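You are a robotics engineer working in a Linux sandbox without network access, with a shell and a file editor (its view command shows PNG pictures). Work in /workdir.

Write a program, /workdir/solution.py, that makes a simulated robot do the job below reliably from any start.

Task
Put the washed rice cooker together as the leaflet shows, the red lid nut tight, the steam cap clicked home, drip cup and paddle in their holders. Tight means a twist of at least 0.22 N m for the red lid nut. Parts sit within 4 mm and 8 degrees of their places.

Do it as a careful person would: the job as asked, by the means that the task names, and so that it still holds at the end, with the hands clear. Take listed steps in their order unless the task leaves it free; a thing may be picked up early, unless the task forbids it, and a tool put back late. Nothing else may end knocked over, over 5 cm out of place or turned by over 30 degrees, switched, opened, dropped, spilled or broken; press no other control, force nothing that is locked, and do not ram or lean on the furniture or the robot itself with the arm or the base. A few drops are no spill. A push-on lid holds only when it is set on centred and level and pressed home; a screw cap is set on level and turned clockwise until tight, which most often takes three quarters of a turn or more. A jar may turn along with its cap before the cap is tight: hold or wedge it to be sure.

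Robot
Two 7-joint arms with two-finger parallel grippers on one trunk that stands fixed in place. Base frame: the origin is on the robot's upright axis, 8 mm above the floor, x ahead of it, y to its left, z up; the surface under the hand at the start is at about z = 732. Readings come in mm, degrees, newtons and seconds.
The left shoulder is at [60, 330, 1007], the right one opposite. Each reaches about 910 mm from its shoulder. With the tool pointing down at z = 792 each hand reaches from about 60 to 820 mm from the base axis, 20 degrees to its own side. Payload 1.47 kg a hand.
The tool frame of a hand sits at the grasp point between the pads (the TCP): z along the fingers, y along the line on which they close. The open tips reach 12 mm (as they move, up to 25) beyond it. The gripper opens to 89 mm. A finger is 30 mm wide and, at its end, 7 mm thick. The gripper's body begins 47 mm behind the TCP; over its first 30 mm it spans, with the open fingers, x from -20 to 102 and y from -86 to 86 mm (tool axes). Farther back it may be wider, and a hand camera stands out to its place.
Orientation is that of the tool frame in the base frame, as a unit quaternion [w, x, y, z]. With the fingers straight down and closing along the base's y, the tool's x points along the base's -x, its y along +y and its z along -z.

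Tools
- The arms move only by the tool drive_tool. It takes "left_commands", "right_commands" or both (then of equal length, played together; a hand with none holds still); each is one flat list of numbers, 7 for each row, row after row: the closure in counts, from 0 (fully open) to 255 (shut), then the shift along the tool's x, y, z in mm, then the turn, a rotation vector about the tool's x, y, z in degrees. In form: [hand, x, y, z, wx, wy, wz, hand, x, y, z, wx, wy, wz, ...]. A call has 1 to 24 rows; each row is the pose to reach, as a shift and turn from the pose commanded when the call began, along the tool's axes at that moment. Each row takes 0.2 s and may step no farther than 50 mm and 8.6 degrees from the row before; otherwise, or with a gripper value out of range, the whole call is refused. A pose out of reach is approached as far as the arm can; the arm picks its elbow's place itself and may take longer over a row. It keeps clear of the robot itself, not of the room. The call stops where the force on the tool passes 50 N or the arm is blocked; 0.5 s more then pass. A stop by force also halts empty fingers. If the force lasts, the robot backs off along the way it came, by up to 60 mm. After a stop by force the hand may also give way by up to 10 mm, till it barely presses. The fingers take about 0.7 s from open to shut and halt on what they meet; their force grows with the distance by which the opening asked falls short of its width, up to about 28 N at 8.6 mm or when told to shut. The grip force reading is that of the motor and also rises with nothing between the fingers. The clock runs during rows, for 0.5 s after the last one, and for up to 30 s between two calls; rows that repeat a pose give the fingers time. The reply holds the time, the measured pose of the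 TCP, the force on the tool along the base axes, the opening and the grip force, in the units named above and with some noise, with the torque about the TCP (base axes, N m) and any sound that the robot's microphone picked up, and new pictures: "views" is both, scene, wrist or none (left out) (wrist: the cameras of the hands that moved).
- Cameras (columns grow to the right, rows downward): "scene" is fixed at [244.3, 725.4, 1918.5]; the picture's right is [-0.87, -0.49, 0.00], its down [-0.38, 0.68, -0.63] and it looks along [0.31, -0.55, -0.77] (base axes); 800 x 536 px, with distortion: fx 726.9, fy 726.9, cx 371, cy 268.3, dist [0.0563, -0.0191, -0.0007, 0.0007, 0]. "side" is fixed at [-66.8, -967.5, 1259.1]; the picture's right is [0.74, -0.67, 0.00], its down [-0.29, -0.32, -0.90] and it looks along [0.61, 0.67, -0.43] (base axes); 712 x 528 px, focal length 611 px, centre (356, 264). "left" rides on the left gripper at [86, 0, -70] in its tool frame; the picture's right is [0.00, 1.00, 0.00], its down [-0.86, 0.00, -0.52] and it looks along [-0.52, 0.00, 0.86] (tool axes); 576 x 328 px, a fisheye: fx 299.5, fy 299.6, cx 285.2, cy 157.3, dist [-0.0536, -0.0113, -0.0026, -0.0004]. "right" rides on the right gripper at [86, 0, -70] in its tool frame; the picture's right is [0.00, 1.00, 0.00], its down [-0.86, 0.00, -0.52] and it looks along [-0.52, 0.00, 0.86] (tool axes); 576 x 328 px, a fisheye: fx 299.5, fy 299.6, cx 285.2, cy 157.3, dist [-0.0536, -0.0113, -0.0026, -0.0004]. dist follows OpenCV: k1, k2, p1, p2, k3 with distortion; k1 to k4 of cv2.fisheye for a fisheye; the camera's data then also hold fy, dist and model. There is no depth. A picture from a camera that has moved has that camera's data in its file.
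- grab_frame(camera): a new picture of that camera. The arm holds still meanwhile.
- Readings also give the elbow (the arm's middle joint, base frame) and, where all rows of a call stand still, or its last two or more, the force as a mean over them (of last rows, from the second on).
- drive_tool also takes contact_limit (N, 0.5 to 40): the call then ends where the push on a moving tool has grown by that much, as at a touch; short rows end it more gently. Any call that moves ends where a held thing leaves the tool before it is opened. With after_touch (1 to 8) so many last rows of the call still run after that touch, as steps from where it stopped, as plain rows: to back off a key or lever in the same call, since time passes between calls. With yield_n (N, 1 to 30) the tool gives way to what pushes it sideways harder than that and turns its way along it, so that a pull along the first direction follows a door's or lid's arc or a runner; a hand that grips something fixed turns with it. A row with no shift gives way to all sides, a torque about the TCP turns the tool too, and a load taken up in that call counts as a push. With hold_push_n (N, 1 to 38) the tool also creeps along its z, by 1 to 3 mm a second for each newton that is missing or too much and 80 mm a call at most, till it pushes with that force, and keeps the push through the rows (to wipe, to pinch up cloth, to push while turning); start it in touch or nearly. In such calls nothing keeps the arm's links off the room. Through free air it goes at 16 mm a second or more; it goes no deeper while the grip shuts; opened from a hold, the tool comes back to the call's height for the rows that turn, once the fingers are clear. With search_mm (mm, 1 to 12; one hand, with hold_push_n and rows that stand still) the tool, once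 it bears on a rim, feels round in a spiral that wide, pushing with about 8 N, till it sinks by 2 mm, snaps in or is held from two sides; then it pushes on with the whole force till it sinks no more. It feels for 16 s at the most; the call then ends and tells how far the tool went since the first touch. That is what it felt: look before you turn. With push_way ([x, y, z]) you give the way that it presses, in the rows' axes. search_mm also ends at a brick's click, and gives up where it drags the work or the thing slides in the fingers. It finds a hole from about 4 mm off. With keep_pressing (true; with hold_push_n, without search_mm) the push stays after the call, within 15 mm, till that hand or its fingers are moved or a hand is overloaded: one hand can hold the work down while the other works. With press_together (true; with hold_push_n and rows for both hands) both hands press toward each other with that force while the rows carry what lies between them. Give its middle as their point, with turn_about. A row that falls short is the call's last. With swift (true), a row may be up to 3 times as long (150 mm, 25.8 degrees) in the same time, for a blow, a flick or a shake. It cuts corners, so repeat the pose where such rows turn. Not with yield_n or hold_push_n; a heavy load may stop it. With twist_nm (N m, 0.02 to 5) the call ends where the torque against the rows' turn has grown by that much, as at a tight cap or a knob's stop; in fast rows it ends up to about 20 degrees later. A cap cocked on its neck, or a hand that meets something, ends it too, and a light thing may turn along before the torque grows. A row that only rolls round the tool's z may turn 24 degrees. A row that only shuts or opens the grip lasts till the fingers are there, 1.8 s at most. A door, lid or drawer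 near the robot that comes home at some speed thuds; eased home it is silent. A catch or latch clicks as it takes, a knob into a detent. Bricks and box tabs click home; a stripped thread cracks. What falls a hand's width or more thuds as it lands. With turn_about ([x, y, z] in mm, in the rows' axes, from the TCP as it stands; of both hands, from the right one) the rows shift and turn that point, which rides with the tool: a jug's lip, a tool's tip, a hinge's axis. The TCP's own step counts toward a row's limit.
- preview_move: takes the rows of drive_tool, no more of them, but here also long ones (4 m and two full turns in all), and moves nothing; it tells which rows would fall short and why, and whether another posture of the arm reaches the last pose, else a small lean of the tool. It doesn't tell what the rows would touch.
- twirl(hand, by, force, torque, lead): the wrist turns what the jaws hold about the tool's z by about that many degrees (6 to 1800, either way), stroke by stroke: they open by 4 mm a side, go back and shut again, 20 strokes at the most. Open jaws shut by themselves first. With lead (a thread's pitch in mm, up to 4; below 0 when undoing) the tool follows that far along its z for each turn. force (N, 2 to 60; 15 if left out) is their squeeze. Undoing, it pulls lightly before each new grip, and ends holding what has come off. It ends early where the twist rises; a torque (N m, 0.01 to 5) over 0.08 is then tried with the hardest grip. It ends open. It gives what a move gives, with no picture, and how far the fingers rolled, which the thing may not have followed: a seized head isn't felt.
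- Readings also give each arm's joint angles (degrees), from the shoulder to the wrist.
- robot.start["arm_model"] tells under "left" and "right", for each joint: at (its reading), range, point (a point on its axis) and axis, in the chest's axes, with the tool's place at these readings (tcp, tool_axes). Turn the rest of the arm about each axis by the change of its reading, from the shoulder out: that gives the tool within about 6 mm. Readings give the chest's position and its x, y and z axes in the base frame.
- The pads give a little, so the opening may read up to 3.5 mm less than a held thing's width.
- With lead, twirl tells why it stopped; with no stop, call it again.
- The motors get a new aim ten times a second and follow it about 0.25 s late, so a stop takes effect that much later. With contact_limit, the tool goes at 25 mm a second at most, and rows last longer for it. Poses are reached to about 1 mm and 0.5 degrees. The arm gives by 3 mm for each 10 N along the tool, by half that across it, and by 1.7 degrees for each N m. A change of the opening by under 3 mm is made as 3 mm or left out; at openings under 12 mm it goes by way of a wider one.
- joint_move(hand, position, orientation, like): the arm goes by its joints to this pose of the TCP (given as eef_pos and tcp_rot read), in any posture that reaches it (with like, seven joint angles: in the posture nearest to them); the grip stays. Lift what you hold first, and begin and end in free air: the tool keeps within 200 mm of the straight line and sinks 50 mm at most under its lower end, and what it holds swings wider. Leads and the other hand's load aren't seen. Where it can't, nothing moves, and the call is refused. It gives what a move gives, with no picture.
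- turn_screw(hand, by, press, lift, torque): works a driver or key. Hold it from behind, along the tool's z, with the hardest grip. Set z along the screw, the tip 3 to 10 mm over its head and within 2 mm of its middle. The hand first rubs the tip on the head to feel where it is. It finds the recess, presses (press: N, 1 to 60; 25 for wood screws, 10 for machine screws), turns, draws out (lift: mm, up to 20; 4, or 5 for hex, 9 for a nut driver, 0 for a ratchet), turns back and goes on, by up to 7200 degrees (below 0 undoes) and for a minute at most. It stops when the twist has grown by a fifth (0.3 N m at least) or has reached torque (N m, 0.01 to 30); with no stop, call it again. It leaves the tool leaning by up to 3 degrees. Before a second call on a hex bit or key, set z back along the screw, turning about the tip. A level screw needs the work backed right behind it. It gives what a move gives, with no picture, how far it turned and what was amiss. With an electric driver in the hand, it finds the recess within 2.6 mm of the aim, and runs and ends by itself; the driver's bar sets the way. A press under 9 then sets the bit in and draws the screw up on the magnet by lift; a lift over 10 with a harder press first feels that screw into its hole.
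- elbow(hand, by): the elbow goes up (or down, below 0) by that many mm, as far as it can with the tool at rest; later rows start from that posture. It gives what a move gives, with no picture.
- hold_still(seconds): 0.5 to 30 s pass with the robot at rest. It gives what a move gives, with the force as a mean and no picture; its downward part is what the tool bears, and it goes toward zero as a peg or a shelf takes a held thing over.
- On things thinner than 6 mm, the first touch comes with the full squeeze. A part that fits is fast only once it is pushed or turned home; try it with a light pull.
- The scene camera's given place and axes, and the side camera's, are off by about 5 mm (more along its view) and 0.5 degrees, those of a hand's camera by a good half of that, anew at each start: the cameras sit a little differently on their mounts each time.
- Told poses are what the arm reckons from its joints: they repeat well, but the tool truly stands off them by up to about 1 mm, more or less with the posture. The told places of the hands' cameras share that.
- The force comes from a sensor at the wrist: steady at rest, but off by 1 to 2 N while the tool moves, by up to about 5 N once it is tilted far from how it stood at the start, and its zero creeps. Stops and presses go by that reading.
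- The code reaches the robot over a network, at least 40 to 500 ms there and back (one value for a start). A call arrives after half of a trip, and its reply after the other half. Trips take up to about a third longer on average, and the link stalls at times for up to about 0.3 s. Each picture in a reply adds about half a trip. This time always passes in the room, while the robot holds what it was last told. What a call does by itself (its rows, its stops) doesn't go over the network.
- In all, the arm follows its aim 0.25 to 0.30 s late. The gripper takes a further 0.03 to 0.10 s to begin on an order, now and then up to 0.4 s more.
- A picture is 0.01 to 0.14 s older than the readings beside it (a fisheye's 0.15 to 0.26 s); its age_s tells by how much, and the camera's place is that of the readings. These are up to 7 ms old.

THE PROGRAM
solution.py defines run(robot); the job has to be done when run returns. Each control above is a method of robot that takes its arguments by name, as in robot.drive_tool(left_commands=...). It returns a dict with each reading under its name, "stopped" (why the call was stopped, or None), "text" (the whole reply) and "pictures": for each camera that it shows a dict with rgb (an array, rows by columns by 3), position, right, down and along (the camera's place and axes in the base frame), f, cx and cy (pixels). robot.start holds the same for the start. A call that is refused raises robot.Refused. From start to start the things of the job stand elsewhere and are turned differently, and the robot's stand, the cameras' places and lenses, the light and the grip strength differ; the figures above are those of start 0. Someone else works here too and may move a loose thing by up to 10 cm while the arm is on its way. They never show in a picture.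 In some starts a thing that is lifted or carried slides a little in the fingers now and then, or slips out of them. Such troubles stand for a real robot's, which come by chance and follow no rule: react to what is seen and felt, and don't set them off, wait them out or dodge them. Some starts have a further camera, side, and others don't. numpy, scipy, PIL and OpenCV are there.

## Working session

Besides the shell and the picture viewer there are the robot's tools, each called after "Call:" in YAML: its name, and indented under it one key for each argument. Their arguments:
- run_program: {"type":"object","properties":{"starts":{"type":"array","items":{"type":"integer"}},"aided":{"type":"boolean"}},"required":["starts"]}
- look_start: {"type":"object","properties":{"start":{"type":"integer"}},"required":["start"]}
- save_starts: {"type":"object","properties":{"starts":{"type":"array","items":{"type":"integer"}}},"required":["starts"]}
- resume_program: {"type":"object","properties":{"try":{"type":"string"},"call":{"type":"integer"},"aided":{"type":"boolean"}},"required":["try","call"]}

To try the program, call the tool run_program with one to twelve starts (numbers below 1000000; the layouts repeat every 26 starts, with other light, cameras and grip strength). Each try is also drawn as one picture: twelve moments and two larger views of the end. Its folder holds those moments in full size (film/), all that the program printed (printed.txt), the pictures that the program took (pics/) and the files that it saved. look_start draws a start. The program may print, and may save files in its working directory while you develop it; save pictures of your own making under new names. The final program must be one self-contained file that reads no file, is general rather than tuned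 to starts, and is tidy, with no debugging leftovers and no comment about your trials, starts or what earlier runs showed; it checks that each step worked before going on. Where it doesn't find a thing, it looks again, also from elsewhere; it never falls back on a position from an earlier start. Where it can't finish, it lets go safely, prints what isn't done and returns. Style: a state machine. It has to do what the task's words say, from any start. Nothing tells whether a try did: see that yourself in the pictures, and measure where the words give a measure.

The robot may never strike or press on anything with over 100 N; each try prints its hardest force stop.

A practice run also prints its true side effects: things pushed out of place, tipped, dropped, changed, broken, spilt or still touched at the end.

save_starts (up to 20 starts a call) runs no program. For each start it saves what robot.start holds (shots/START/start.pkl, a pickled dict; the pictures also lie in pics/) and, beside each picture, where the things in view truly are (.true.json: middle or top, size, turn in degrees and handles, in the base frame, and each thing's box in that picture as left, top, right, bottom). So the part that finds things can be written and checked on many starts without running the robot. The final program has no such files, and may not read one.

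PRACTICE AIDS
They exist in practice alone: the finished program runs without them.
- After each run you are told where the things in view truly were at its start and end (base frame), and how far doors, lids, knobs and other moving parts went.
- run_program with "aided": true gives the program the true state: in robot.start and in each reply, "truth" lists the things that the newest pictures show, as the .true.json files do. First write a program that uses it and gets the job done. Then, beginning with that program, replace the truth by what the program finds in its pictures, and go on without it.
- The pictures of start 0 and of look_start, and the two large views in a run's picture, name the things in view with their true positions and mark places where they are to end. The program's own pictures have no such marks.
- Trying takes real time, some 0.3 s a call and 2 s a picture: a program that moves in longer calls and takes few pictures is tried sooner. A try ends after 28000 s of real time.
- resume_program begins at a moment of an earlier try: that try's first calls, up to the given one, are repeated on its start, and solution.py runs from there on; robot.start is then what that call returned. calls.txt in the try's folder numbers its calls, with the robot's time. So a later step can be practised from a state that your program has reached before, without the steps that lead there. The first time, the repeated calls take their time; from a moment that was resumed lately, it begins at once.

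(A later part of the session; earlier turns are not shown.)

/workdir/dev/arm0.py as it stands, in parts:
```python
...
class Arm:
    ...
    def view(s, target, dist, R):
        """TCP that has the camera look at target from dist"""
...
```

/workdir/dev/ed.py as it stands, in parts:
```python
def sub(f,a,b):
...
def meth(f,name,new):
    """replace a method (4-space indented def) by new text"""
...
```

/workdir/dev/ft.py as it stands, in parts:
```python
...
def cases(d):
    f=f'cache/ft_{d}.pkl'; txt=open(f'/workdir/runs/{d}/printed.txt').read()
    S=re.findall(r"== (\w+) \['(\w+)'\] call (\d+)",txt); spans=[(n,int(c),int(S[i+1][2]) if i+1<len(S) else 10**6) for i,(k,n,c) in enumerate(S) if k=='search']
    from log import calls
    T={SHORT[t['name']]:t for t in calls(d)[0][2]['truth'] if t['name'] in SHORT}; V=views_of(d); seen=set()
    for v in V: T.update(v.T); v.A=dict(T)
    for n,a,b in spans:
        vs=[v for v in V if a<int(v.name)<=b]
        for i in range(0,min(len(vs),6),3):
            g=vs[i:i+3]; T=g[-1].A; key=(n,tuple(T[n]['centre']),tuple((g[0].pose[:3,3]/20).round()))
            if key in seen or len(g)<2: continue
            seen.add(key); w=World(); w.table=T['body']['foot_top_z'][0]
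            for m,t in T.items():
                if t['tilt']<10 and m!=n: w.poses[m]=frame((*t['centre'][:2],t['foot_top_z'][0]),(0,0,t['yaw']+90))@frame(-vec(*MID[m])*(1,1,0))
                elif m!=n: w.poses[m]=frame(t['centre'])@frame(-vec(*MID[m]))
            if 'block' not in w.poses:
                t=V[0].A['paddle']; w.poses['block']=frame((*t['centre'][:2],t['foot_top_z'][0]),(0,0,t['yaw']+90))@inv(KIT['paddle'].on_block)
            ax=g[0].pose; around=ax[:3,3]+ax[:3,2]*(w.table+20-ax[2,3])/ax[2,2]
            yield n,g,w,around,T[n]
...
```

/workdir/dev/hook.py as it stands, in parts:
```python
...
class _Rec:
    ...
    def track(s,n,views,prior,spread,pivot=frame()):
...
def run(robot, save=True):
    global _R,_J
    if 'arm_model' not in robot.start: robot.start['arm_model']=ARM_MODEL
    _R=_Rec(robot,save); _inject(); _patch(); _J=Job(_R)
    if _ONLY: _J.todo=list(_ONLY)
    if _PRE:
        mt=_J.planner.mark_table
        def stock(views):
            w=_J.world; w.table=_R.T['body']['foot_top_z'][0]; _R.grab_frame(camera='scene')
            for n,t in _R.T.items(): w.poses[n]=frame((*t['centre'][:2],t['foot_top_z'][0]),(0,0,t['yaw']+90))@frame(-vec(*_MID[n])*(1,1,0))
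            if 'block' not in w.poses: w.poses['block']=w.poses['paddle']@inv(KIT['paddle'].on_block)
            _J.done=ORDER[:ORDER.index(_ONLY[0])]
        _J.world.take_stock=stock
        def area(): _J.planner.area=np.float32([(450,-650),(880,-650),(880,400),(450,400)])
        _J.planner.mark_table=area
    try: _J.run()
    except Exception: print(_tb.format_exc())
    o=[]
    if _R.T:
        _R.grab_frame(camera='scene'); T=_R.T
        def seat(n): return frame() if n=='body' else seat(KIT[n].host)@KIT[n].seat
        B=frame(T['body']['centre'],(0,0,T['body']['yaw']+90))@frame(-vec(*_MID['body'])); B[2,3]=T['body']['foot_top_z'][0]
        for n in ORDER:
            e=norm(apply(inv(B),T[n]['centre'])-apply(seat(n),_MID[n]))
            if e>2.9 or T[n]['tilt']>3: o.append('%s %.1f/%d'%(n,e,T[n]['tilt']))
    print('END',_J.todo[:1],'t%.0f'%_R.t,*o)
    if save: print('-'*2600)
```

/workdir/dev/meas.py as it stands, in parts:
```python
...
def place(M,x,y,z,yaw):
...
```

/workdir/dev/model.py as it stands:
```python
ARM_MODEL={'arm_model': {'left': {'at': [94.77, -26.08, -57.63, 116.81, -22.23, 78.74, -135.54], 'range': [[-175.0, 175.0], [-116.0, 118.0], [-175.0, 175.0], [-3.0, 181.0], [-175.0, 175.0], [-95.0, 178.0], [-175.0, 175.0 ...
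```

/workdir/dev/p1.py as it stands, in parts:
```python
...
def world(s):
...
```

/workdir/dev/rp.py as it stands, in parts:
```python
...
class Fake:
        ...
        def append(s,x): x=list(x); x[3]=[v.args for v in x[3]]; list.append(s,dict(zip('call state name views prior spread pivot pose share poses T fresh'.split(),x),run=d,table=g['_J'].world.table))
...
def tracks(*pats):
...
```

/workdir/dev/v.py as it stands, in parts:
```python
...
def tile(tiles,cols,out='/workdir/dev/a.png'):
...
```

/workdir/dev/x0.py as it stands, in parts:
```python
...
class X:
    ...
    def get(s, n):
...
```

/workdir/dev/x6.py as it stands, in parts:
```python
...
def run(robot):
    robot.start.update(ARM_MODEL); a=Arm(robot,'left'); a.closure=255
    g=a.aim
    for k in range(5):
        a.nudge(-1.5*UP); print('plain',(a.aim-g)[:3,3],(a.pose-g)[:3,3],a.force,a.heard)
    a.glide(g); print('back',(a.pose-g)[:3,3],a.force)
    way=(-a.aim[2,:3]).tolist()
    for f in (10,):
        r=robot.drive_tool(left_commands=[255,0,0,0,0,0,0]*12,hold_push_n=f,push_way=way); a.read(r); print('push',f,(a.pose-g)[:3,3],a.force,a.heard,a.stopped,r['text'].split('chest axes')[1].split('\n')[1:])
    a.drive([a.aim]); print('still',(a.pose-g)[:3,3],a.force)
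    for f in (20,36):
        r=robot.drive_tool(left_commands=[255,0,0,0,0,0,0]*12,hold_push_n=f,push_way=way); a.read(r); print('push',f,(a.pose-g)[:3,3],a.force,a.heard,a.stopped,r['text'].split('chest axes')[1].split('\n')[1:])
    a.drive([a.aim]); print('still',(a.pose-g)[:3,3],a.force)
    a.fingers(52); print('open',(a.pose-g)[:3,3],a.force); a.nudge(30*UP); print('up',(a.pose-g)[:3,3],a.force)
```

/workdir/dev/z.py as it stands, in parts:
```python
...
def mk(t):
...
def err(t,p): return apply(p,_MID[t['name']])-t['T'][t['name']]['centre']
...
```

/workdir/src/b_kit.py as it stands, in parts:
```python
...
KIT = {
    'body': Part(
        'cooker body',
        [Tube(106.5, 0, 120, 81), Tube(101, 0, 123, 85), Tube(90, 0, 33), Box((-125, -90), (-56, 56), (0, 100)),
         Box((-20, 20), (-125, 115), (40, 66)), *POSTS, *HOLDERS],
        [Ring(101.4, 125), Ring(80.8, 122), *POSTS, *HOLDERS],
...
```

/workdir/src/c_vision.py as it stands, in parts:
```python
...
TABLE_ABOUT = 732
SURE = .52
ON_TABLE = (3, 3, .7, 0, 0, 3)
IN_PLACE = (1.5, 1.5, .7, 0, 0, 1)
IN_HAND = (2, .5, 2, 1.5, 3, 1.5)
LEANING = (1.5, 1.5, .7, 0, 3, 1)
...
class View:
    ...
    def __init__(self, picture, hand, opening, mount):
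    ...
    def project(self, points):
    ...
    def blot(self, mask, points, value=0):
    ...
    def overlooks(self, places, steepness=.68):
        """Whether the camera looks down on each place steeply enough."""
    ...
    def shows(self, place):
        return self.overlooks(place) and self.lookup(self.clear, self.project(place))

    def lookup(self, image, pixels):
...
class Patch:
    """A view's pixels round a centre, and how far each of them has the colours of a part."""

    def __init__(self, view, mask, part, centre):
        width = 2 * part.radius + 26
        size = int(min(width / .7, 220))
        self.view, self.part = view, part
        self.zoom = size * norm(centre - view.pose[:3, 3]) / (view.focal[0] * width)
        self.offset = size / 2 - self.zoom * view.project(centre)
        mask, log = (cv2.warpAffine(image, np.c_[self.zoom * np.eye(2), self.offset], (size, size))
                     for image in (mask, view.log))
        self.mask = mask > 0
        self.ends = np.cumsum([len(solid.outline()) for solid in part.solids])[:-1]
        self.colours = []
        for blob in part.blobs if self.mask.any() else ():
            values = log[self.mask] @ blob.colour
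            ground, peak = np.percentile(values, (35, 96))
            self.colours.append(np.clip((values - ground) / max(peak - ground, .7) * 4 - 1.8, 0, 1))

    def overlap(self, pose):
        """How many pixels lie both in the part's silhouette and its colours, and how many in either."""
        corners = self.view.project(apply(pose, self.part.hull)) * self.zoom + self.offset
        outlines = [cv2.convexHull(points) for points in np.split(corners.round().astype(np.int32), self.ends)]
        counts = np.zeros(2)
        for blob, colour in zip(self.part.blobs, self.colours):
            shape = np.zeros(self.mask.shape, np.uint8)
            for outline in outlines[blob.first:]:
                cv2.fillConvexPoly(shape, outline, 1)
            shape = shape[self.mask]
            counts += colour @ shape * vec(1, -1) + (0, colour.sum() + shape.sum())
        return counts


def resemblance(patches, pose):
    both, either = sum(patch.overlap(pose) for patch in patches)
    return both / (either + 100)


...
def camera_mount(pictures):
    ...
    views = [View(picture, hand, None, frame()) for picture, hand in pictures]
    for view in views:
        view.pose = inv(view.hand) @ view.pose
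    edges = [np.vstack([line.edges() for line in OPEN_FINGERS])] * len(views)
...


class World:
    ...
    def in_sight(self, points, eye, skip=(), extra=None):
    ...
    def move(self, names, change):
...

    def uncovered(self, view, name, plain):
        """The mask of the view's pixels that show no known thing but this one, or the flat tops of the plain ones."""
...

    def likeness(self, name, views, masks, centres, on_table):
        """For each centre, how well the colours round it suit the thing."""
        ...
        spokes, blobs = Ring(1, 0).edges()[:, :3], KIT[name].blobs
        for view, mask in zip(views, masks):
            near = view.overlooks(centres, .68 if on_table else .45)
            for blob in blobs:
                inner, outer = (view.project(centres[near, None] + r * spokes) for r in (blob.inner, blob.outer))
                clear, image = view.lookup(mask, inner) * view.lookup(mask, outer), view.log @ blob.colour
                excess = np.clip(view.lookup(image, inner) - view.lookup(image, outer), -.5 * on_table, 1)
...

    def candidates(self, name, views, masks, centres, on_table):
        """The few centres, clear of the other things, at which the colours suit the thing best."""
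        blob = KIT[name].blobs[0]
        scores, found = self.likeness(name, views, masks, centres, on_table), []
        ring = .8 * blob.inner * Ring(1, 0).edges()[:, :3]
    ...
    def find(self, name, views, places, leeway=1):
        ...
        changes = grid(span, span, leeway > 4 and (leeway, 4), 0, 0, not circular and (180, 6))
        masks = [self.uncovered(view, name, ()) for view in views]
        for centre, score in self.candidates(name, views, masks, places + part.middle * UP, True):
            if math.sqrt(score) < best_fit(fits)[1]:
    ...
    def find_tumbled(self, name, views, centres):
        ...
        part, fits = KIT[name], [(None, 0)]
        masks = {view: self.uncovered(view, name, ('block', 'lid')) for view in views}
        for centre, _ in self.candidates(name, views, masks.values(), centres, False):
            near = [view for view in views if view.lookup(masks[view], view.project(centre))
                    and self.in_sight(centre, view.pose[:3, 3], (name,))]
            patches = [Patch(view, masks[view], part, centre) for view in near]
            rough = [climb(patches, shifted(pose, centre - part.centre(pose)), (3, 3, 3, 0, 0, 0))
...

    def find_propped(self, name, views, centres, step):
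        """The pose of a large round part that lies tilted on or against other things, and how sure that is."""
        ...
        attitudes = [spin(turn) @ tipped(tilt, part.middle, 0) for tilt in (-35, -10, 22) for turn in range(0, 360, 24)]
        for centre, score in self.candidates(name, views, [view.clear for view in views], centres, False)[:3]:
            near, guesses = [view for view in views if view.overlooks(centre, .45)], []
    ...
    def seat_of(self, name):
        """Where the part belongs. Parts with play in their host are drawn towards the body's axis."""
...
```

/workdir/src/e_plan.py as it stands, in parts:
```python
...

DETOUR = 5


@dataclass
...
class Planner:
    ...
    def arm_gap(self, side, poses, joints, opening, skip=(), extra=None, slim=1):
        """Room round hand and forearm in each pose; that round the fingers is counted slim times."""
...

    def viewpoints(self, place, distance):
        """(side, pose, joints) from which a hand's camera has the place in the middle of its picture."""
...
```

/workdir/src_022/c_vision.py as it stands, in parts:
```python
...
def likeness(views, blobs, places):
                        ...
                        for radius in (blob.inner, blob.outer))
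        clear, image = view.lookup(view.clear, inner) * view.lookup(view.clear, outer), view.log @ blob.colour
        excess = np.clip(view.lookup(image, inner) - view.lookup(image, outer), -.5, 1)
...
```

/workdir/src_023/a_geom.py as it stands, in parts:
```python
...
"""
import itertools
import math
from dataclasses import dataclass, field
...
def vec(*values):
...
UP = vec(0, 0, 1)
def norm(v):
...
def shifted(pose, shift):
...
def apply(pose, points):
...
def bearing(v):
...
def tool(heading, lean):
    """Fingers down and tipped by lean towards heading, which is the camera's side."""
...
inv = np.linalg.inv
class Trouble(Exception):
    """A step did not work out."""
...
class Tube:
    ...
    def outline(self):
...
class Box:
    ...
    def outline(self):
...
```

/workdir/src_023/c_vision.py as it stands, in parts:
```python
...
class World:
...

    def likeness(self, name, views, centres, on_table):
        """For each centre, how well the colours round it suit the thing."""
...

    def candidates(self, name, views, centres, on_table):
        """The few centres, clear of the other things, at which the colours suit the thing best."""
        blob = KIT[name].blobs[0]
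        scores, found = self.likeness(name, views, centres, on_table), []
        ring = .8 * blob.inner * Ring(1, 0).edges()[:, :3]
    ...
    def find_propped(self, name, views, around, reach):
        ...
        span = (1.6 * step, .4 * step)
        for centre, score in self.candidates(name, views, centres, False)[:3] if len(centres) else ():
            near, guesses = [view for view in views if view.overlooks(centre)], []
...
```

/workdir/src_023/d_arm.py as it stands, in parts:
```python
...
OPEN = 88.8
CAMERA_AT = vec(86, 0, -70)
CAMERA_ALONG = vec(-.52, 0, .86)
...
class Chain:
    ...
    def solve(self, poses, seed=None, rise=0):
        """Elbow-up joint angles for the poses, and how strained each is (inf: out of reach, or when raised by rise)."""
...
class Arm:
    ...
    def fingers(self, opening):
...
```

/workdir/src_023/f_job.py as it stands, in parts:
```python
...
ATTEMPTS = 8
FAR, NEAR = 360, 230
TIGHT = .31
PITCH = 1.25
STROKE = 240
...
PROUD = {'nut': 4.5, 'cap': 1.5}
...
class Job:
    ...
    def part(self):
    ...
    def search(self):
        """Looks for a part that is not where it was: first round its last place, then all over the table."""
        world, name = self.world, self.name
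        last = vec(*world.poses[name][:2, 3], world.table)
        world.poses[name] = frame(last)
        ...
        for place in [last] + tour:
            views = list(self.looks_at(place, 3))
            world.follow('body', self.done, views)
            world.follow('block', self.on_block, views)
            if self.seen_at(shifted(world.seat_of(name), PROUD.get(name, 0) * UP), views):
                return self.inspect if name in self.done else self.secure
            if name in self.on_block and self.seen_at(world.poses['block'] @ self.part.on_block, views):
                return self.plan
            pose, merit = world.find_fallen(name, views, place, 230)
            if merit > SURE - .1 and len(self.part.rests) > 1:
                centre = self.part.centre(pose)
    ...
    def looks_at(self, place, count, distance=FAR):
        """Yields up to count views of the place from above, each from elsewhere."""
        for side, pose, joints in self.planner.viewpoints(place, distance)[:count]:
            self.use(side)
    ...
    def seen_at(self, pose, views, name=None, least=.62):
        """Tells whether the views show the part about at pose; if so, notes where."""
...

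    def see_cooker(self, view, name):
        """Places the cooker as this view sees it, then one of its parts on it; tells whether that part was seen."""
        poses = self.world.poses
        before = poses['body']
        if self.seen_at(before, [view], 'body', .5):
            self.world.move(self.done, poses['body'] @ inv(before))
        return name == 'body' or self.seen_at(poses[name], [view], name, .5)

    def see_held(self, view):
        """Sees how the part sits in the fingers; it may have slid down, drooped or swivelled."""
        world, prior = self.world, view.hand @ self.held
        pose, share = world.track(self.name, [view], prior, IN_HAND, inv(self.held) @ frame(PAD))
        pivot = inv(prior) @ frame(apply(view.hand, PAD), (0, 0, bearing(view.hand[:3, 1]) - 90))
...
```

View /workdir/dev/a.png

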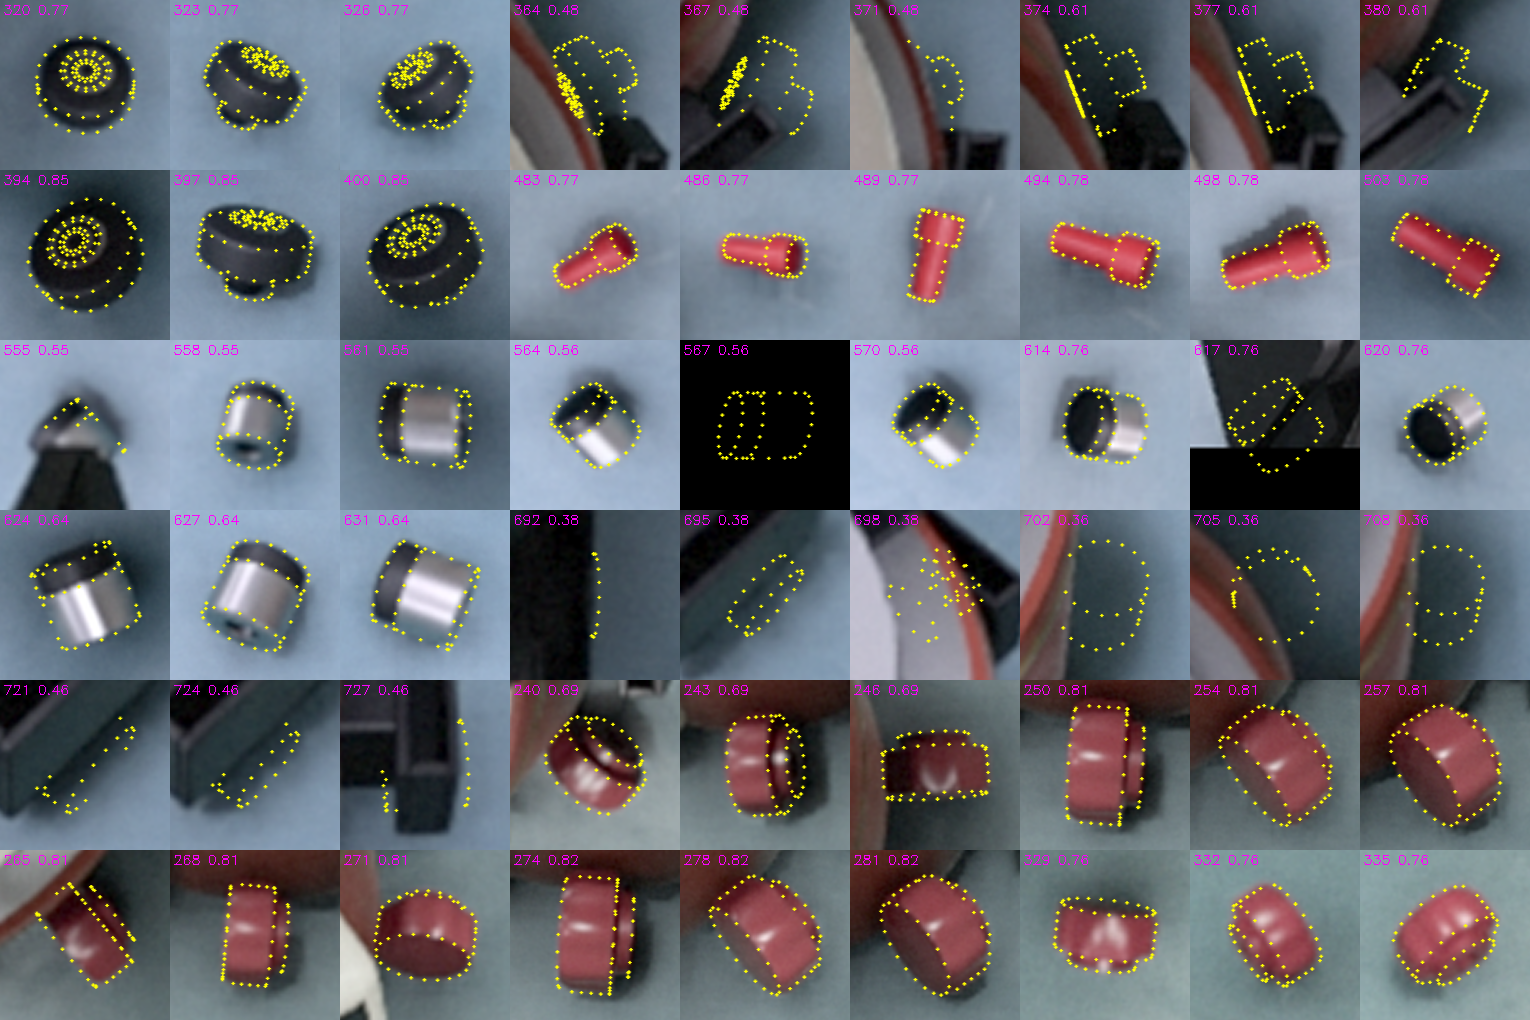

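```bash
cd /workdir/dev; python - <<'E'
from ed import *
sub('a','import itertools\n','import copy\nimport itertools\n')
sub('c',"def __init__(self, view, mask, part, centre):","def __init__(self, view, part, centre):")
sub('c',"for image in (mask, view.log))","for image in (view.clear, view.log))")
meth('c','uncovered','''
    def uncovered(self, view, name, plain=(), margin=0):
        """The view without the pixels that show known things, but for this one and the flat tops of the plain ones."""
        mask, rest = np.ones_like(view.clear), copy.copy(view)
        for other in KIT:
            if other != name and other in self.poses and view.overlooks(self.poses[other][:3, 3], .45):
                for i, solid in enumerate(KIT[other].solids):
                    view.blot(mask, apply(self.poses[other], solid.outline()), int(other in plain and i < 2))
        rest.clear = view.clear * cv2.erode(mask, np.ones((2 * margin + 1,) * 2))
        return rest
''')
sub('c',"def likeness(self, name, views, masks, centres, on_table):","def likeness(self, name, views, centres, on_table):")
sub('c',"        for view, mask in zip(views, masks):\n            near","        for view in views:\n            near")
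sub('c',"view.lookup(mask, inner) * view.lookup(mask, outer)","view.lookup(view.clear, inner) * view.lookup(view.clear, outer)")
sub('c',"def candidates(self, name, views, masks, centres, on_table):","def candidates(self, name, views, centres, on_table):")
sub('c',"self.likeness(name, views, masks, centres, on_table)","self.likeness(name, views, centres, on_table)")
sub('c','''        masks = [self.uncovered(view, name, ()) for view in views]
        for centre, score in self.candidates(name, views, masks, places + part.middle * UP, True):''','''        bare = [self.uncovered(view, name) for view in views]
        for centre, score in self.candidates(name, bare, places + part.middle * UP, True):''')
sub('c',"self.candidates(name, views, [view.clear for view in views], centres, False)","self.candidates(name, views, centres, False)")
sub('c','''        masks = {view: self.uncovered(view, name, ('block', 'lid')) for view in views}
        for centre, _ in self.candidates(name, views, masks.values(), centres, False):
            near = [view for view in views if view.lookup(masks[view], view.project(centre))
                    and self.in_sight(centre, view.pose[:3, 3], (name,))]
            patches = [Patch(view, masks[view], part, centre) for view in near]''','''        views = [self.uncovered(view, name, ('block', 'lid'), 3) for view in views]
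        for centre, _ in self.candidates(name, views, centres, False):
            near = [view for view in views if view.shows(centre) and self.in_sight(centre, view.pose[:3, 3], (name,))]
            patches = [Patch(view, part, centre) for view in near]''')
sub('c',"return self.overlooks(place) and self.lookup","return self.overlooks(place, .45) and self.lookup")
E
python ft.py 023_13 023_14 022_4 cap pin weight nut | awk '$9>.3'
```

```text
023_13 320 cap vis 3 dist 365 m 0.77 [ 0.48 -0.09  3.54] tilt 47/45 sh 0.70 3.9s
023_13 331 cap vis 2 dist 457 m 0.39 [158.17 255.47  53.91] tilt 90/45 sh 0.33 4.4s
023_13 354 cap vis 0 dist 438 m 0.40 [198.57  61.95 108.95] tilt 90/45 sh 0.52 4.0s
023_13 364 cap vis 1 dist 447 m 0.33 [210.43  74.95  34.65] tilt 47/45 sh 0.47 5.5s
023_13 374 cap vis 1 dist 424 m 0.47 [195.03  61.   102.66] tilt 90/45 sh 0.54 4.9s
023_13 394 cap vis 3 dist 240 m 0.85 [ 0.41 -1.23 -0.16] tilt 47/45 sh 0.73 4.2s
023_13 483 pin vis 3 dist 386 m 0.77 [ 1.11 -0.91  1.22] tilt 82/83 sh 0.85 2.2s
023_13 494 pin vis 3 dist 232 m 0.78 [ 0.51 -0.74  1.36] tilt 82/83 sh 0.72 1.4s
023_13 555 weight vis 2 dist 402 m 0.55 [ 3.8  -3.59 -2.93] tilt 179/90 sh 0.50 2.4s
023_13 564 weight vis 2 dist 410 m 0.56 [-0.31 -0.47 -2.54] tilt 89/90 sh 0.83 2.2s
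023_13 614 weight vis 2 dist 434 m 0.76 [0.96 1.4  1.88] tilt 89/90 sh 0.94 4.4s
023_13 624 weight vis 3 dist 233 m 0.64 [-0.53 -0.12  0.32] tilt 90/90 sh 0.64 3.8s
023_13 692 weight vis 3 dist 308 m 0.32 [  19.13 -118.69   19.34] tilt 137/0 sh 0.61 2.5s
023_13 702 weight vis 3 dist 280 m 0.39 [ 56.68 -95.91  31.19] tilt 122/0 sh 0.50 4.3s
023_13 721 weight vis 3 dist 262 m 0.51 [   4.53 -136.45  -54.93] tilt 101/0 sh 0.70 4.2s
023_14 240 nut vis 3 dist 367 m 0.71 [-0.37 -0.46  2.28] tilt 89/90 sh 0.76 3.8s
023_14 250 nut vis 3 dist 217 m 0.86 [-0.44 -0.15 -0.06] tilt 90/90 sh 0.75 1.8s
023_14 265 nut vis 3 dist 334 m 0.83 [-1.55 -0.24  3.58] tilt 90/90 sh 0.85 2.9s
023_14 274 nut vis 3 dist 226 m 0.86 [-1.34 -0.44  1.6 ] tilt 90/90 sh 0.72 1.8s
023_14 329 nut vis 3 dist 343 m 0.76 [ 0.4  -0.49  0.04] tilt 89/90 sh 0.86 1.6s
023_14 338 nut vis 2 dist 382 m 0.85 [-0.09  0.76 -0.81] tilt 89/90 sh 0.83 2.0s
023_14 474 nut vis 3 dist 556 m 0.40 [  71.35 -272.34  150.52] tilt 89/90 sh 0.43 2.6s
022_4 271 cap vis 1 dist 403 m 0.52 [135.88 108.29  26.18] tilt 103/180 sh 0.52 1.7s
022_4 282 cap vis 2 dist 351 m 0.93 [ 2.34 -0.68 -2.54] tilt 179/180 sh 0.79 2.9s
022_4 321 cap vis 2 dist 352 m 0.88 [ 1.38 -0.58 -3.43] tilt 179/180 sh 0.80 3.9s
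```

```bash
cd /workdir/dev; head -c 300 model.py; echo; python - <<'E'
from ed import *
sub('c','''        """How many pixels lie both in the part's silhouette and its colours, and how many in either."""''','''        """How many pixels lie both in the part's silhouette and its colours, and how many in either or are hidden."""''')
sub('c','''            shape = shape[self.mask]
            counts += colour @ shape * vec(1, -1) + (0, colour.sum() + shape.sum())''','''            seen = shape[self.mask]
            counts += colour @ seen * vec(1, -1) + (0, colour.sum() + .6 * seen.sum() + .4 * shape.sum())''')
sub('c',"return both / (either + 100)","return both / (either + 1)")
meth('e','viewpoints','''
    def viewpoints(self, place, distance, skip):
        """(side, pose, joints) from which a hand's camera has the place in the middle of its picture, best first."""
        found = []
        for side, chain in sorted(self.chains.items(), key=lambda item: norm(place - item[1].shoulder)):
            hands = np.array([tool(bearing(place - chain.shoulder) + aside, lean) for aside, lean in GLANCES])
            hands[:, :3, 3] = place - hands[:, :3, :3] @ (CAMERA_AT + distance * CAMERA_ALONG)
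            joints, strain = chain.solve(hands)
            usable = np.isfinite(strain) & (self.arm_gap(side, hands, joints, OPEN) > 30)
            found += [(side, hands[i], joints[i]) for i in np.flatnonzero(usable)]
        found.sort(key=lambda viewpoint: not self.world.in_sight(place, apply(viewpoint[1], CAMERA_AT), skip))
        return found if len(found) > 2 or distance > 450 else found + self.viewpoints(place, distance + 70, skip)
''')
sub('e',"DETOUR = 5\n","DETOUR = 5\nGLANCES = [(0, 22), (45, 55), (-45, 55), (0, 38), (0, 55), (0, 5), (0, 68)]\n")
sub('f',"self.planner.viewpoints(place, distance)","self.planner.viewpoints(place, distance, self.todo[:1])")
sub('f',"if merit > SURE - .1 and len(self.part.rests) > 1:","if merit > SURE - .1 and self.part.rests:")
sub('dev/hook.py',"robot.start['arm_model']=ARM_MODEL","robot.start.update(ARM_MODEL)")
E
cat > mk.sh <<'E'
cd /workdir; cat src/a_geom.py src/b_kit.py src/d_arm.py src/c_vision.py src/e_plan.py src/f_job.py > solution.py
if [ "$1" != final ]; then cat dev/hook.py dev/model.py >> solution.py; echo >> solution.py; echo "$1" >> solution.py; fi
python -c "import solution"
E
grep -n "rests" ../src/*.py | cut -c1-140; python d3.py ../runs/016_* ../runs/022_* | cut -c1-200
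```

```text
ARM_MODEL={'arm_model': {'left': {'at': [94.77, -26.08, -57.63, 116.81, -22.23, 78.74, -135.54], 'range': [[-175.0, 175.0], [-116.0, 118.0], [-175.0, 175.0], [-3.0, 181.0], [-175.0, 175.0], [-95.0, 178.0], [-175.0, 175.0]], 'point': [[60.0, 330.0, 0.0], [60.0, 330.0, 0.0], [70.7, 458.4, 263.2], [112
../src/b_kit.py:56:    rests: list = ()
../src/b_kit.py:68:        return [spin(heading) @ rest for rest in self.rests or [frame()]
../src/b_kit.py:170:        rests=[frame(), NUT_SIDE, NUT_OVER], underside=[Ring(20, 6), Ring(13.7, 0), Tube(20, 6, 22)]),
../src/b_kit.py:180:        rests=[frame(), tipped(47.5, 19, 18.7), CAP_SIDE, CAP_OVER],
../src/b_kit.py:190:        rests=[frame(), PIN_SIDE], underside=[Ring(7, 20), Tube(7.1, 20, 29)]),
../src/b_kit.py:198:        'lid', frame((52, 0, 28)), 16, rests=[frame(), WEIGHT_SIDE, WEIGHT_OVER], underside=[Ring(13.1, 17)]),
../src/b_kit.py:208:        'body', frame((0, -130.5, 30), (0, 0, 90)), 41, sag=60, on_block=frame((35, 0, 5)), rests=[PADDLE_FLAT]),
../src/b_kit.py:223:        'body', frame((0, 127.8, 50)), 23, rests=[frame(), CUP_SIDE, CUP_END, CUP_OVER]),
../src/c_vision.py:342:        if part.rests:
../src/f_job.py:96:            if merit > SURE - .1 and self.part.rests:
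016_start100 12s
016_start101 pin 0.67 e2.4 y0 14s
016_start102 body 0.65 e0.4 y1 pin 0.67 e1.6 y0 13s
016_start103 11s
016_start104 10s
016_start106 body 0.67 e0.8 y0 block 1.00 e2.9 y0 pot 0.69 e1.5 y0 cap 1.00 e2.9 y0 pin 0.74 e2.5 y0 weight 0.70 e2.8 y0 12s
016_start108 body 0.67 e2.2 y0 lid 0.96 e2.5 y0 pin 0.69 e2.0 y0 cup 0.91 e2.7 y0 7s
016_start110 cup 0.65 e0.9 y2 13s
016_start114 pin 0.68 e0.7 y0 12s
016_start116 pin 0.55 e0.8 y0 11s
016_start118 gasket 0.80 e2.8 y0 plate 0.95 e2.6 y0 lid 0.94 e2.8 y0 cup 0.79 e2.8 y1 13s
016_start119 pin 0.66 e2.0 y0 12s
022_start0 13s
022_start1 12s
022_start10 pin 0.64 e2.1 y0 weight 0.70 e1.7 y0 12s
022_start11 pin 0.61 e2.5 y0 7s
022_start12 pin 0.69 e0.9 y0 10s
022_start3 pin 0.66 e1.9 y0 8s
022_start4 block 1.00 e2.6 y0 pot 0.69 e0.9 y1 insert 0.79 e2.6 y0 nut 0.84 e2.6 y0 cap 1.00 e3.3 y0 pin 0.66 e3.2 y0 weight 0.75 e2.6 y0 8s
022_start5 12s
022_start6 body 0.65 e1.0 y0 pot 0.65 e2.3 y0 gasket 0.79 e2.6 y0 plate 0.93 e3.1 y0 14s
022_start7 body 0.69 e1.6 y0 pot 0.82 e2.6 y0 nut 0.90 e2.8 y0 cap 1.00 e2.5 y0 pin 0.67 e2.7 y0 12s
022_start8 body 0.63 e0.7 y1 pin 0.65 e1.3 y0 cup 0.86 e3.7 y1 8s
022_start9 body 0.68 e1.6 y1 block 1.00 e2.7 y0 insert 0.78 e2.5 y0 pin 0.68 e2.3 y0 weight 0.61 e2.3 y0 11s
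```

```bash
cd /workdir/dev; cat > r1.py <<'E'
from z import *
for t in tracks('022'):
    if t['state'] in('check','approach') and t['name'] in ('nut','cap','pin','weight','cup','paddle'):
        vs,w=mk(t); n=t['name']; p=t['pose']; part=KIT[n]
        r=resemblance([Patch(w.uncovered(vs[0],n,('block','lid'),3),part,part.centre(p))],p)
        print(t['state'],n,'%.2f'%r,'e%.0f'%norm(err(t,p)))
E
python r1.py | sort | awk '{k=$1" "$2; if(k!=p){printf "\n%s:",k; p=k}; printf " %s/%s",$3,$4}'
```

```text
approach cap: 0.19/e3 0.29/e2 0.29/e2 0.30/e2 0.30/e2 0.31/e2 0.31/e2 0.40/e0 0.41/e11 0.42/e1 0.42/e1 0.44/e1 0.45/e1 0.45/e2 0.47/e1 0.50/e1 0.51/e0 0.51/e0 0.52/e0 0.56/e1
approach cup: 0.20/e2 0.22/e2 0.29/e0 0.31/e1 0.32/e0 0.40/e0 0.45/e1 0.47/e1 0.52/e0 0.54/e0 0.59/e1 0.76/e1
approach nut: 0.75/e1 0.76/e1 0.77/e1 0.82/e1 0.82/e1 0.85/e1 0.90/e0 0.94/e1 0.94/e1 0.96/e1
approach paddle: 0.11/e1 0.11/e3 0.24/e3 0.25/e2 0.38/e6 0.39/e1 0.43/e3 0.70/e1 0.87/e1 0.87/e1 0.87/e1 0.90/e1
approach pin: 0.74/e1 0.74/e2 0.75/e1 0.76/e1 0.78/e0 0.78/e1 0.79/e2 0.82/e1
approach weight: 0.55/e0 0.63/e1 0.63/e1 0.70/e0 0.70/e0 0.71/e1 0.74/e2 0.75/e2 0.81/e1
```

```bash
cd /workdir/dev; sed -i "s/t\['state'\] in('check','approach')/t['state'] not in('approach',)/" r1.py; python r1.py | sort | awk '{k=$1" "$2; if(k!=p){printf "\n%s:",k; p=k}; printf " %s/%s",$3,$4}'
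```

```text
see_cooker cap: 0.62/e3 0.64/e1 0.65/e1 0.66/e0 0.68/e1 0.72/e1 0.73/e1 0.78/e1
see_cooker cup: 0.00/e1 0.00/e1 0.00/e1 0.00/e1 0.00/e1 0.00/e1 0.00/e3
see_cooker nut: 0.51/e1 0.53/e1 0.54/e0 0.54/e1 0.57/e0 0.57/e0 0.69/e1 0.80/e1 0.80/e1 0.81/e1 0.82/e0 0.82/e1 0.82/e1 0.82/e1 0.83/e1 0.83/e1 0.83/e1 0.84/e1 0.84/e1 0.89/e1
see_cooker paddle: 0.00/e1 0.00/e1 0.00/e1 0.00/e1 0.00/e142 0.00/e2 0.00/e2 0.00/e34
see_cooker pin: 0.19/e206 0.72/e1 0.74/e1 0.74/e2 0.76/e0 0.77/e2 0.77/e2 0.83/e0
see_cooker weight: 0.36/e0 0.38/e1 0.41/e1 0.41/e2 0.42/e1 0.43/e0 0.43/e1 0.46/e1
see_held cap: 0.26/e2 0.28/e2 0.28/e2 0.30/e2 0.31/e1 0.32/e1 0.32/e1 0.32/e1 0.32/e2 0.33/e1 0.33/e1 0.33/e1 0.33/e1 0.34/e1 0.35/e1 0.36/e1 0.36/e1 0.36/e1 0.36/e1 0.37/e1 0.37/e2 0.38/e1 0.38/e1 0.38/e1 0.38/e2 0.39/e1 0.39/e1 0.39/e1 0.39/e2 0.40/e1 0.40/e1 0.40/e1 0.41/e1 0.41/e1 0.43/e1 0.43/e1 0.43/e1 0.43/e1 0.44/e1 0.44/e1 0.44/e1 0.44/e1 0.44/e1 0.45/e1 0.45/e1 0.45/e1 0.46/e1 0.47/e1 0.47/e1 0.52/e1 0.54/e1 0.54/e1 0.57/e1 0.58/e1 0.58/e1 0.62/e2 0.63/e0 0.64/e0 0.64/e1 0.66/e1 0.67/e0
see_held cup: 0.00/e2 0.00/e2 0.00/e2 0.00/e2 0.00/e2 0.00/e3 0.00/e3 0.00/e4 0.00/e4 0.01/e3
see_held nut: 0.61/e0 0.63/e1 0.63/e1 0.64/e1 0.66/e1 0.67/e1 0.69/e1 0.74/e2 0.80/e1 0.80/e1
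see_held paddle: 0.00/e1 0.00/e1 0.00/e1 0.00/e1 0.00/e2 0.00/e2 0.00/e2 0.00/e3 0.00/e3 0.00/e36 0.00/e41 0.00/e42
see_held pin: 0.64/e1 0.64/e1 0.67/e1 0.67/e2 0.69/e3 0.76/e1 0.76/e2 0.82/e2 0.83/e1 0.90/e2
see_held weight: 0.26/e14 0.27/e14 0.27/e14 0.27/e14 0.29/e16 0.31/e1 0.36/e1 0.36/e2 0.38/e1 0.42/e1 0.42/e2 0.42/e2 0.43/e1 0.43/e3 0.43/e3 0.45/e2
```

```bash
cd /workdir/dev; python - <<'E'
from ed import *
meth('f','seen_at','''
    def sight(self, name, pose, views, least):
        """How well the views show a thing about at pose; where that is better than least, notes its place."""
        pose, share = self.world.track(name, views, pose, LEANING if name == 'paddle' else IN_PLACE)
        if name == 'pin' and not self.world.fills(name, views, pose):  # the red ring round its hole looks alike
            return 0
        if share > least:
            self.world.poses[name] = pose
        return share
''')
meth('f','see_cooker','''
    def see_cooker(self, view, name):
        """Places the cooker as this view sees it, then one of its parts on it; tells whether that part was seen."""
        poses = self.world.poses
        before = poses['body']
        body = self.sight('body', before, [view], .5)
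        self.world.move(self.done, poses['body'] @ inv(before))
        share = body if name == 'body' else self.sight(name, poses[name], [view], .5)
        if max(body, share) < .2:
            raise Trouble('the %s is not where it should be' % KIT[name].label)
        return share > .5
''')
sub('f',"if self.seen_at(shifted(world.seat_of(name), PROUD.get(name, 0) * UP), views):","if self.sight(name, shifted(world.seat_of(name), PROUD.get(name, 0) * UP), views, PLAIN) > PLAIN:")
sub('f',"            if name in self.on_block and self.seen_at(world.poses['block'] @ self.part.on_block, views):","            if name in self.on_block and self.sight(name, world.poses['block'] @ part.on_block, views, PLAIN) > PLAIN:")
sub('f',"""        world, name = self.world, self.name
        last""","""        world, name, part = self.world, self.name, self.part
        last""")
sub('f',"""            views = list(self.looks_at(place, 3))
""","""            views = list(self.looks_at(place, 3))
            if not views:
                continue
""")
sub('f',"""            if merit > SURE - .1 and self.part.rests:
                centre = self.part.centre(pose)""","""            if merit > SURE - .1 and part.rests:
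                centre = part.centre(pose)""")
sub('f',"FAR, NEAR = 360, 230\n","FAR, NEAR = 360, 230\nPLAIN = .62\n")
sub('c','''    def find_propped(self''','''    def fills(self, name, views, pose):
        """Whether a part's silhouettes at pose have its colours."""
        part = KIT[name]
        return resemblance([Patch(self.uncovered(view, name, FLAT_TOPS, 3), part, part.centre(pose))
                            for view in views], pose) > .42

    def find_propped(self''')
sub('c',"self.uncovered(view, name, ('block', 'lid'), 3)","self.uncovered(view, name, FLAT_TOPS, 3)")
sub('c',"SURE = .52\n","SURE = .52\nFLAT_TOPS = ('block', 'lid')\n")
sub('dev/hook.py',"        mt=_J.planner.mark_table\n","        for a in _J.arms.values(): a.closure=1; a.fingers(OPEN)\n")
E
bash mk.sh "_PRE=True; _ONLY=ORDER[5:]; _DROP=dict(nut='tumble',cap='tumble',pin='tumble',weight='tumble',cup='tumble',paddle='slip')"; cat rep.py
```

```text
"""compact report of runs: python rep.py 020 [-t]"""
import sys,glob,re
for d in sorted(glob.glob('/workdir/runs/%s*'%sys.argv[1])):
    L=open(d+'/printed.txt').read().split('\n'); o=[]; part=None; last=None; st=''
    for l in L:
        m=re.match(r"== (\w+) \[(.*?)\] call (\d+)",l)
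        if m:
            s,p,c=m[1],m[2].strip("'"),int(m[3])
            if last and last[0] in('lower','run_down','tighten') and c-last[1]>(12 if last[0]=='lower' else 60 if last[0]=='run_down' else 20): o.append('%s:%d'%(last[0],c-last[1]))
            if p!=part: o.append('|'+p); part=p
            if s not in 'survey plan approach grasp carry align lower release advance take_nut run_down tighten centre click finish check set_down inspect leave_nut press_cap look_again'.split(): o.append(s.upper())
            last=(s,c)
        elif l.startswith('   move'): w=l.split(); o.append(w[1][0]+w[6]+('>' if w[2]=='relay' else ''))
        elif l.startswith('   track'):
            w=l.split(); m=re.search(r'\] err \[(.*?)\] yaw (\S+) tilt (\S+)/(\d+)( stale)?',l)
            e=[float(x) for x in m[1].split()] if m and not m[5] else [0,0,0]
            bad=max(abs(x) for x in e)
            if (float(w[3])<.55 and not (w[1]=='see_cooker' and last[0]=='align' and w[2] in('gasket','plate'))) or bad>2.2: o.append('(%s %s %s e%.1f)'%(last[0][:4],w[2],w[3],bad))
        elif l.startswith('Trouble') or 'Error' in l or 'REFUSED' in l or l.startswith('Not') or l.startswith('not'): o.append('<<%s>>'%l.strip()[:110])
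        elif l.startswith('END'): o.append(l)
    print(d.split('/')[-1],' '.join(o))
```

Call:
resume_program:
  try: "022_start11"
  call: 166
  aided: true

```text
start 11: the program ran to its end; ended at 1150 s after 462 calls; force stops 0; side effects: none; picture: runs/024_start11/film.png
truly, at the start (base frame, mm): rice cooker body middle [675.0, -224.0, 816.0], turned -98.0 degrees; inner pot middle [840.0, 33.0, 798.0], turned -100.0 degrees; steaming insert middle [632.0, 19.0, 773.0], turned -101.0 degrees; grey sealing gasket middle [589.0, -477.0, 749.0], turned -106.0 degrees; steel pressure plate middle [798.0, -519.0, 768.0], turned -102.0 degrees; cream lid shell middle [549.0, -689.0, 762.0], turned -107.0 degrees; pressure weight middle [679.0, 127.0, 755.0], turned -97.0 degrees; red float pin middle [575.0, 287.0, 762.0], turned -75.0 degrees; drip cup middle [775.0, -652.0, 766.0], turned -71.0 degrees; rice paddle middle [652.0, 281.0, 829.0], turned -75.0 degrees; red lid nut middle [513.0, 125.0, 754.0], turned -64.0 degrees; black steam cap middle [591.0, 245.0, 765.0], turned -75.0 degrees; draining block middle [620.0, 273.0, 763.0], turned -75.0 degrees
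truly, at the end (base frame, mm): rice cooker body middle [677.0, -215.0, 816.0], turned -97.0 degrees; inner pot middle [686.0, -217.0, 833.0], turned -97.0 degrees; steaming insert middle [686.0, -217.0, 812.0], turned -108.0 degrees; grey sealing gasket middle [685.0, -217.0, 872.0], turned -83.0 degrees; steel pressure plate middle [695.0, -218.0, 899.0], turned -98.0 degrees; cream lid shell middle [685.0, -217.0, 902.0], turned -98.0 degrees; pressure weight middle [679.0, 127.0, 755.0], turned -97.0 degrees; red float pin middle [575.0, 287.0, 762.0], turned -75.0 degrees; drip cup middle [775.0, -652.0, 766.0], turned -71.0 degrees; rice paddle middle [652.0, 281.0, 829.0], turned -75.0 degrees; red lid nut middle [685.0, -217.0, 918.0], turned -107.0 degrees; black steam cap middle [914.0, 110.0, 761.0], turned -154.0 degrees; draining block middle [620.0, 273.0, 763.0], turned -75.0 degrees
--------------------------------------------------------------------------------------------------------------------------------------------------------------------------------------------------------------------------------------------------------------------------------------------------------------------------------------------------------------------------------------------------------------------------------------------------------------------------------------------------------------------------------------------------------------------------------------------------------------------------------------------------------------------------------------------------------------------------------------------------------------------------------------------------------------------------------------------------------------------------------------------------------------------------------------------------------------------------------------------------------------------------------------------------------------------------------------------------------------------------------------------------------------------------------------------------------------------------------------------------------------------------------------------------------------------------------------------------------------------------------------------------------------------------------------------------------------------------------------------------------------------------------------------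-------------------------------------------------------------------------------------------------------------------------------------------------------------------------------------------------------------------------------------------------------------------------------------------------------------------------------------------------------------------------------------------------------------------------------------------------------------------------------------------------------------------------------------------------------------------------------------------------------------------------------------------------------------------------------------------------------------------------------------------------------------------------------------------------------------------------------------------------------------------------------------------------------------------------------------------------------------------------------------------------------------------------------------------------------
```

```bash
cd /workdir; sed -i "s/if (float(w\[3\])<.55 and not (w\[1\]=='see_cooker' and last\[0\]=='align' and w\[2\] in('gasket','plate'))) or bad>2.2:/if last[0]!='search' and ((float(w[3])<.55 and not (w[1]=='sight' and last[0]=='align' and part in('plate','lid'))) or bad>2.2):/" dev/rep.py; python dev/rep.py 024; grep -v "^      \.\|track\|== \(grasp\|carry\|appr\)" runs/024_start11/printed.txt | cut -c1-150 | head -70
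```

```text
024_start11 |nut r0 |cap r30 <<Trouble: the steam cap slipped out of the fingers>> RECOVER SEARCH r75> (appr cap 0.56 e465.9) <<Trouble: the fingers did not close on the steam cap>> RECOVER SEARCH <<Trouble: no grip found for the steam cap>> RECOVER SEARCH r75> (appr cap 0.61 e478.2) <<Trouble: the fingers met something on their way to the steam cap>> RECOVER SEARCH <<Trouble: no grip found for the steam cap>> RECOVER SEARCH <<Trouble: no grip found for the steam cap>> RECOVER SEARCH <<Trouble: no grip found for the steam cap>> RECOVER SEARCH <<Trouble: no grip found for the steam cap>> RECOVER <<Not done: steam cap, float pin, pressure weight, rice paddle, drip cup>> END ['cap'] t1150 cap 465.6/90 pin 493.1/0 weight 394.2/0 paddle 629.8/1 cup 567.4/0
== survey ['nut'] call 2 t 261 cpu 1
== look_again ['nut'] call 27 t 285 cpu 2
== plan ['nut'] call 27 t 285 cpu 2
   move right final w 41 lean 0 cost 0.4 [45. 47.  0. 82. -0. 52.  4.] [ 9. 34. -0. 76. -0. 71.  2.]
== align ['nut'] call 56 t 341 cpu 3
== lower ['nut'] call 58 t 342 cpu 3
== release ['nut'] call 64 t 349 cpu 3
== check ['nut'] call 66 t 352 cpu 3
== take_nut ['nut'] call 68 t 353 cpu 3
== run_down ['nut'] call 76 t 362 cpu 3
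== tighten ['nut'] call 121 t 446 cpu 3
== leave_nut ['nut'] call 129 t 456 cpu 3
== advance ['nut'] call 135 t 462 cpu 4
The red lid nut is in place.
== plan ['cap'] call 135 t 462 cpu 4
   move right final w 38 lean 30 cost 1.7 [ 46.  57.   1.  70.  15.  24. -26.] [ -4.  25.   1.  95.  35.  55. -89.]
Trouble: the steam cap slipped out of the fingers
== recover ['cap'] call 152 t 498 cpu 5
== search ['cap'] call 154 t 501 cpu 5
== plan ['cap'] call 192 t 574 cpu 15
   move right relay w 38 lean 75 cost 5.5 [-9. 51.  0. 62. 14. 74. 60.] [  30.   29.    1.  116.   50.   30. -102.]
Trouble: the fingers did not close on the steam cap
== recover ['cap'] call 200 t 598 cpu 24
== search ['cap'] call 202 t 601 cpu 24
== plan ['cap'] call 251 t 689 cpu 45
Trouble: no grip found for the steam cap
== recover ['cap'] call 251 t 689 cpu 55
== search ['cap'] call 252 t 704 cpu 55
== plan ['cap'] call 283 t 759 cpu 70
   move right relay w 38 lean 75 cost 11.0 [-11.  34.   2. 109.  77.  28.  20.] [  30.   29.    1.  116.   50.   30. -102.]
Trouble: the fingers met something on their way to the steam cap
== recover ['cap'] call 294 t 786 cpu 80
== search ['cap'] call 295 t 787 cpu 80
== plan ['cap'] call 402 t 992 cpu 123
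Trouble: no grip found for the steam cap
== recover ['cap'] call 402 t 992 cpu 132
== search ['cap'] call 403 t 1006 cpu 132
== plan ['cap'] call 421 t 1036 cpu 141
Trouble: no grip found for the steam cap
== recover ['cap'] call 421 t 1036 cpu 151
== search ['cap'] call 422 t 1052 cpu 151
== plan ['cap'] call 440 t 1083 cpu 161
Trouble: no grip found for the steam cap
== recover ['cap'] call 440 t 1083 cpu 171
== search ['cap'] call 441 t 1100 cpu 171
== plan ['cap'] call 459 t 1131 cpu 180
Trouble: no grip found for the steam cap
== recover ['cap'] call 459 t 1131 cpu 190
== finish ['cap'] call 460 t 1147 cpu 190
Not done: steam cap, float pin, pressure weight, rice paddle, drip cup
END ['cap'] t1150 cap 465.6/90 pin 493.1/0 weight 394.2/0 paddle 629.8/1 cup 567.4/0
------------------------------------------------------------------------------------------------------------------------------------------------------
```

```bash
cd /workdir/dev; sed -i 's/for i in range(0,min(len(vs),6),3):/for i in range(0,len(vs),3):/; s/m>.35:/m>.45:/' ft.py; python ft.py 024_11 | awk '$9>.4'
```

```text
024_11 176 cap vis 0 dist 734 m 0.47 [-243.12 -468.79  -11.32] tilt 108/90 sh 0.63 2.6s
024_11 185 cap vis 0 dist 659 m 0.51 [-245.17 -465.31  -17.95] tilt 107/90 sh 0.80 5.1s
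024_11 255 cap vis 1 dist 565 m 0.41 [-169.3  -439.22   16.79] tilt 89/90 sh 0.50 5.2s
024_11 276 cap vis 0 dist 638 m 0.41 [-172.21 -443.47   28.96] tilt 89/90 sh 0.43 4.4s
024_11 357 cap vis 2 dist 597 m 0.44 [-178.15 -437.32   76.82] tilt 90/90 sh 0.58 4.5s
024_11 387 cap vis 3 dist 411 m 0.76 [-0.87  0.77 -2.8 ] tilt 90/90 sh 0.84 4.6s
024_11 396 cap vis 3 dist 227 m 0.80 [-1.3   0.12 -1.03] tilt 90/90 sh 0.83 3.9s
024_11 406 cap vis 3 dist 343 m 0.78 [-1.83  0.57 -2.13] tilt 89/90 sh 0.80 3.8s
```

View /workdir/dev/a.png

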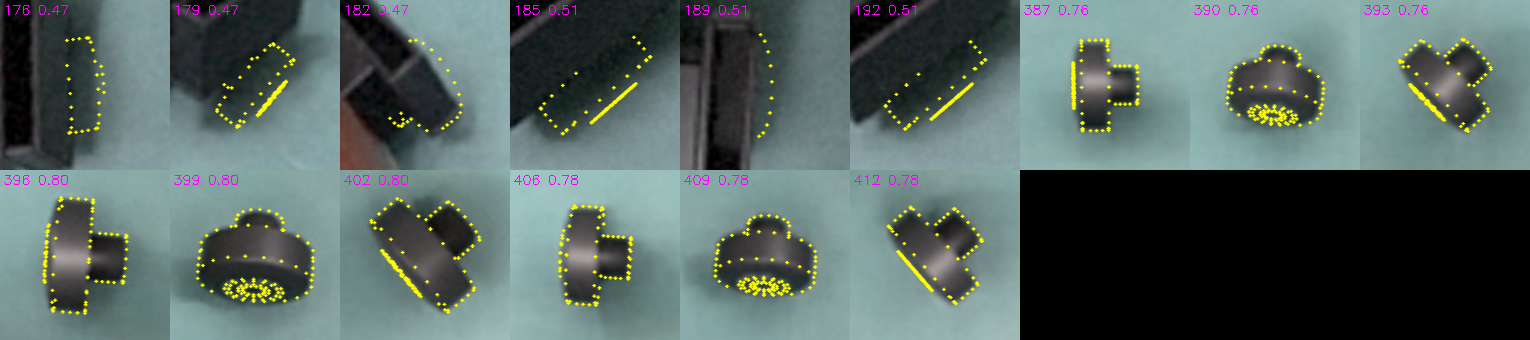

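```bash
cd /workdir/dev; cat > ov.py <<'E'
from ft import *
tiles=[]
for d,names in(('024_start11',(176,179,182,185,192,255,258,276)),('023_start13',(323,326,331,334))):
    for n,g,w,around,t in cases(d):
        for v in g:
            if int(v.name) in names:
                m=w.uncovered(v,n,FLAT_TOPS,0).clear; im=(255*(v.rgb/255.)**.6).astype(np.uint8); im[cv2.Canny(m*255,100,200)>0]=(255,255,0); cv2.putText(im,v.name,(3,14),0,.5,(255,0,255)); tiles.append(im)
tile(tiles[:12],3)
E
python ov.py
```

```text
(no output)
```

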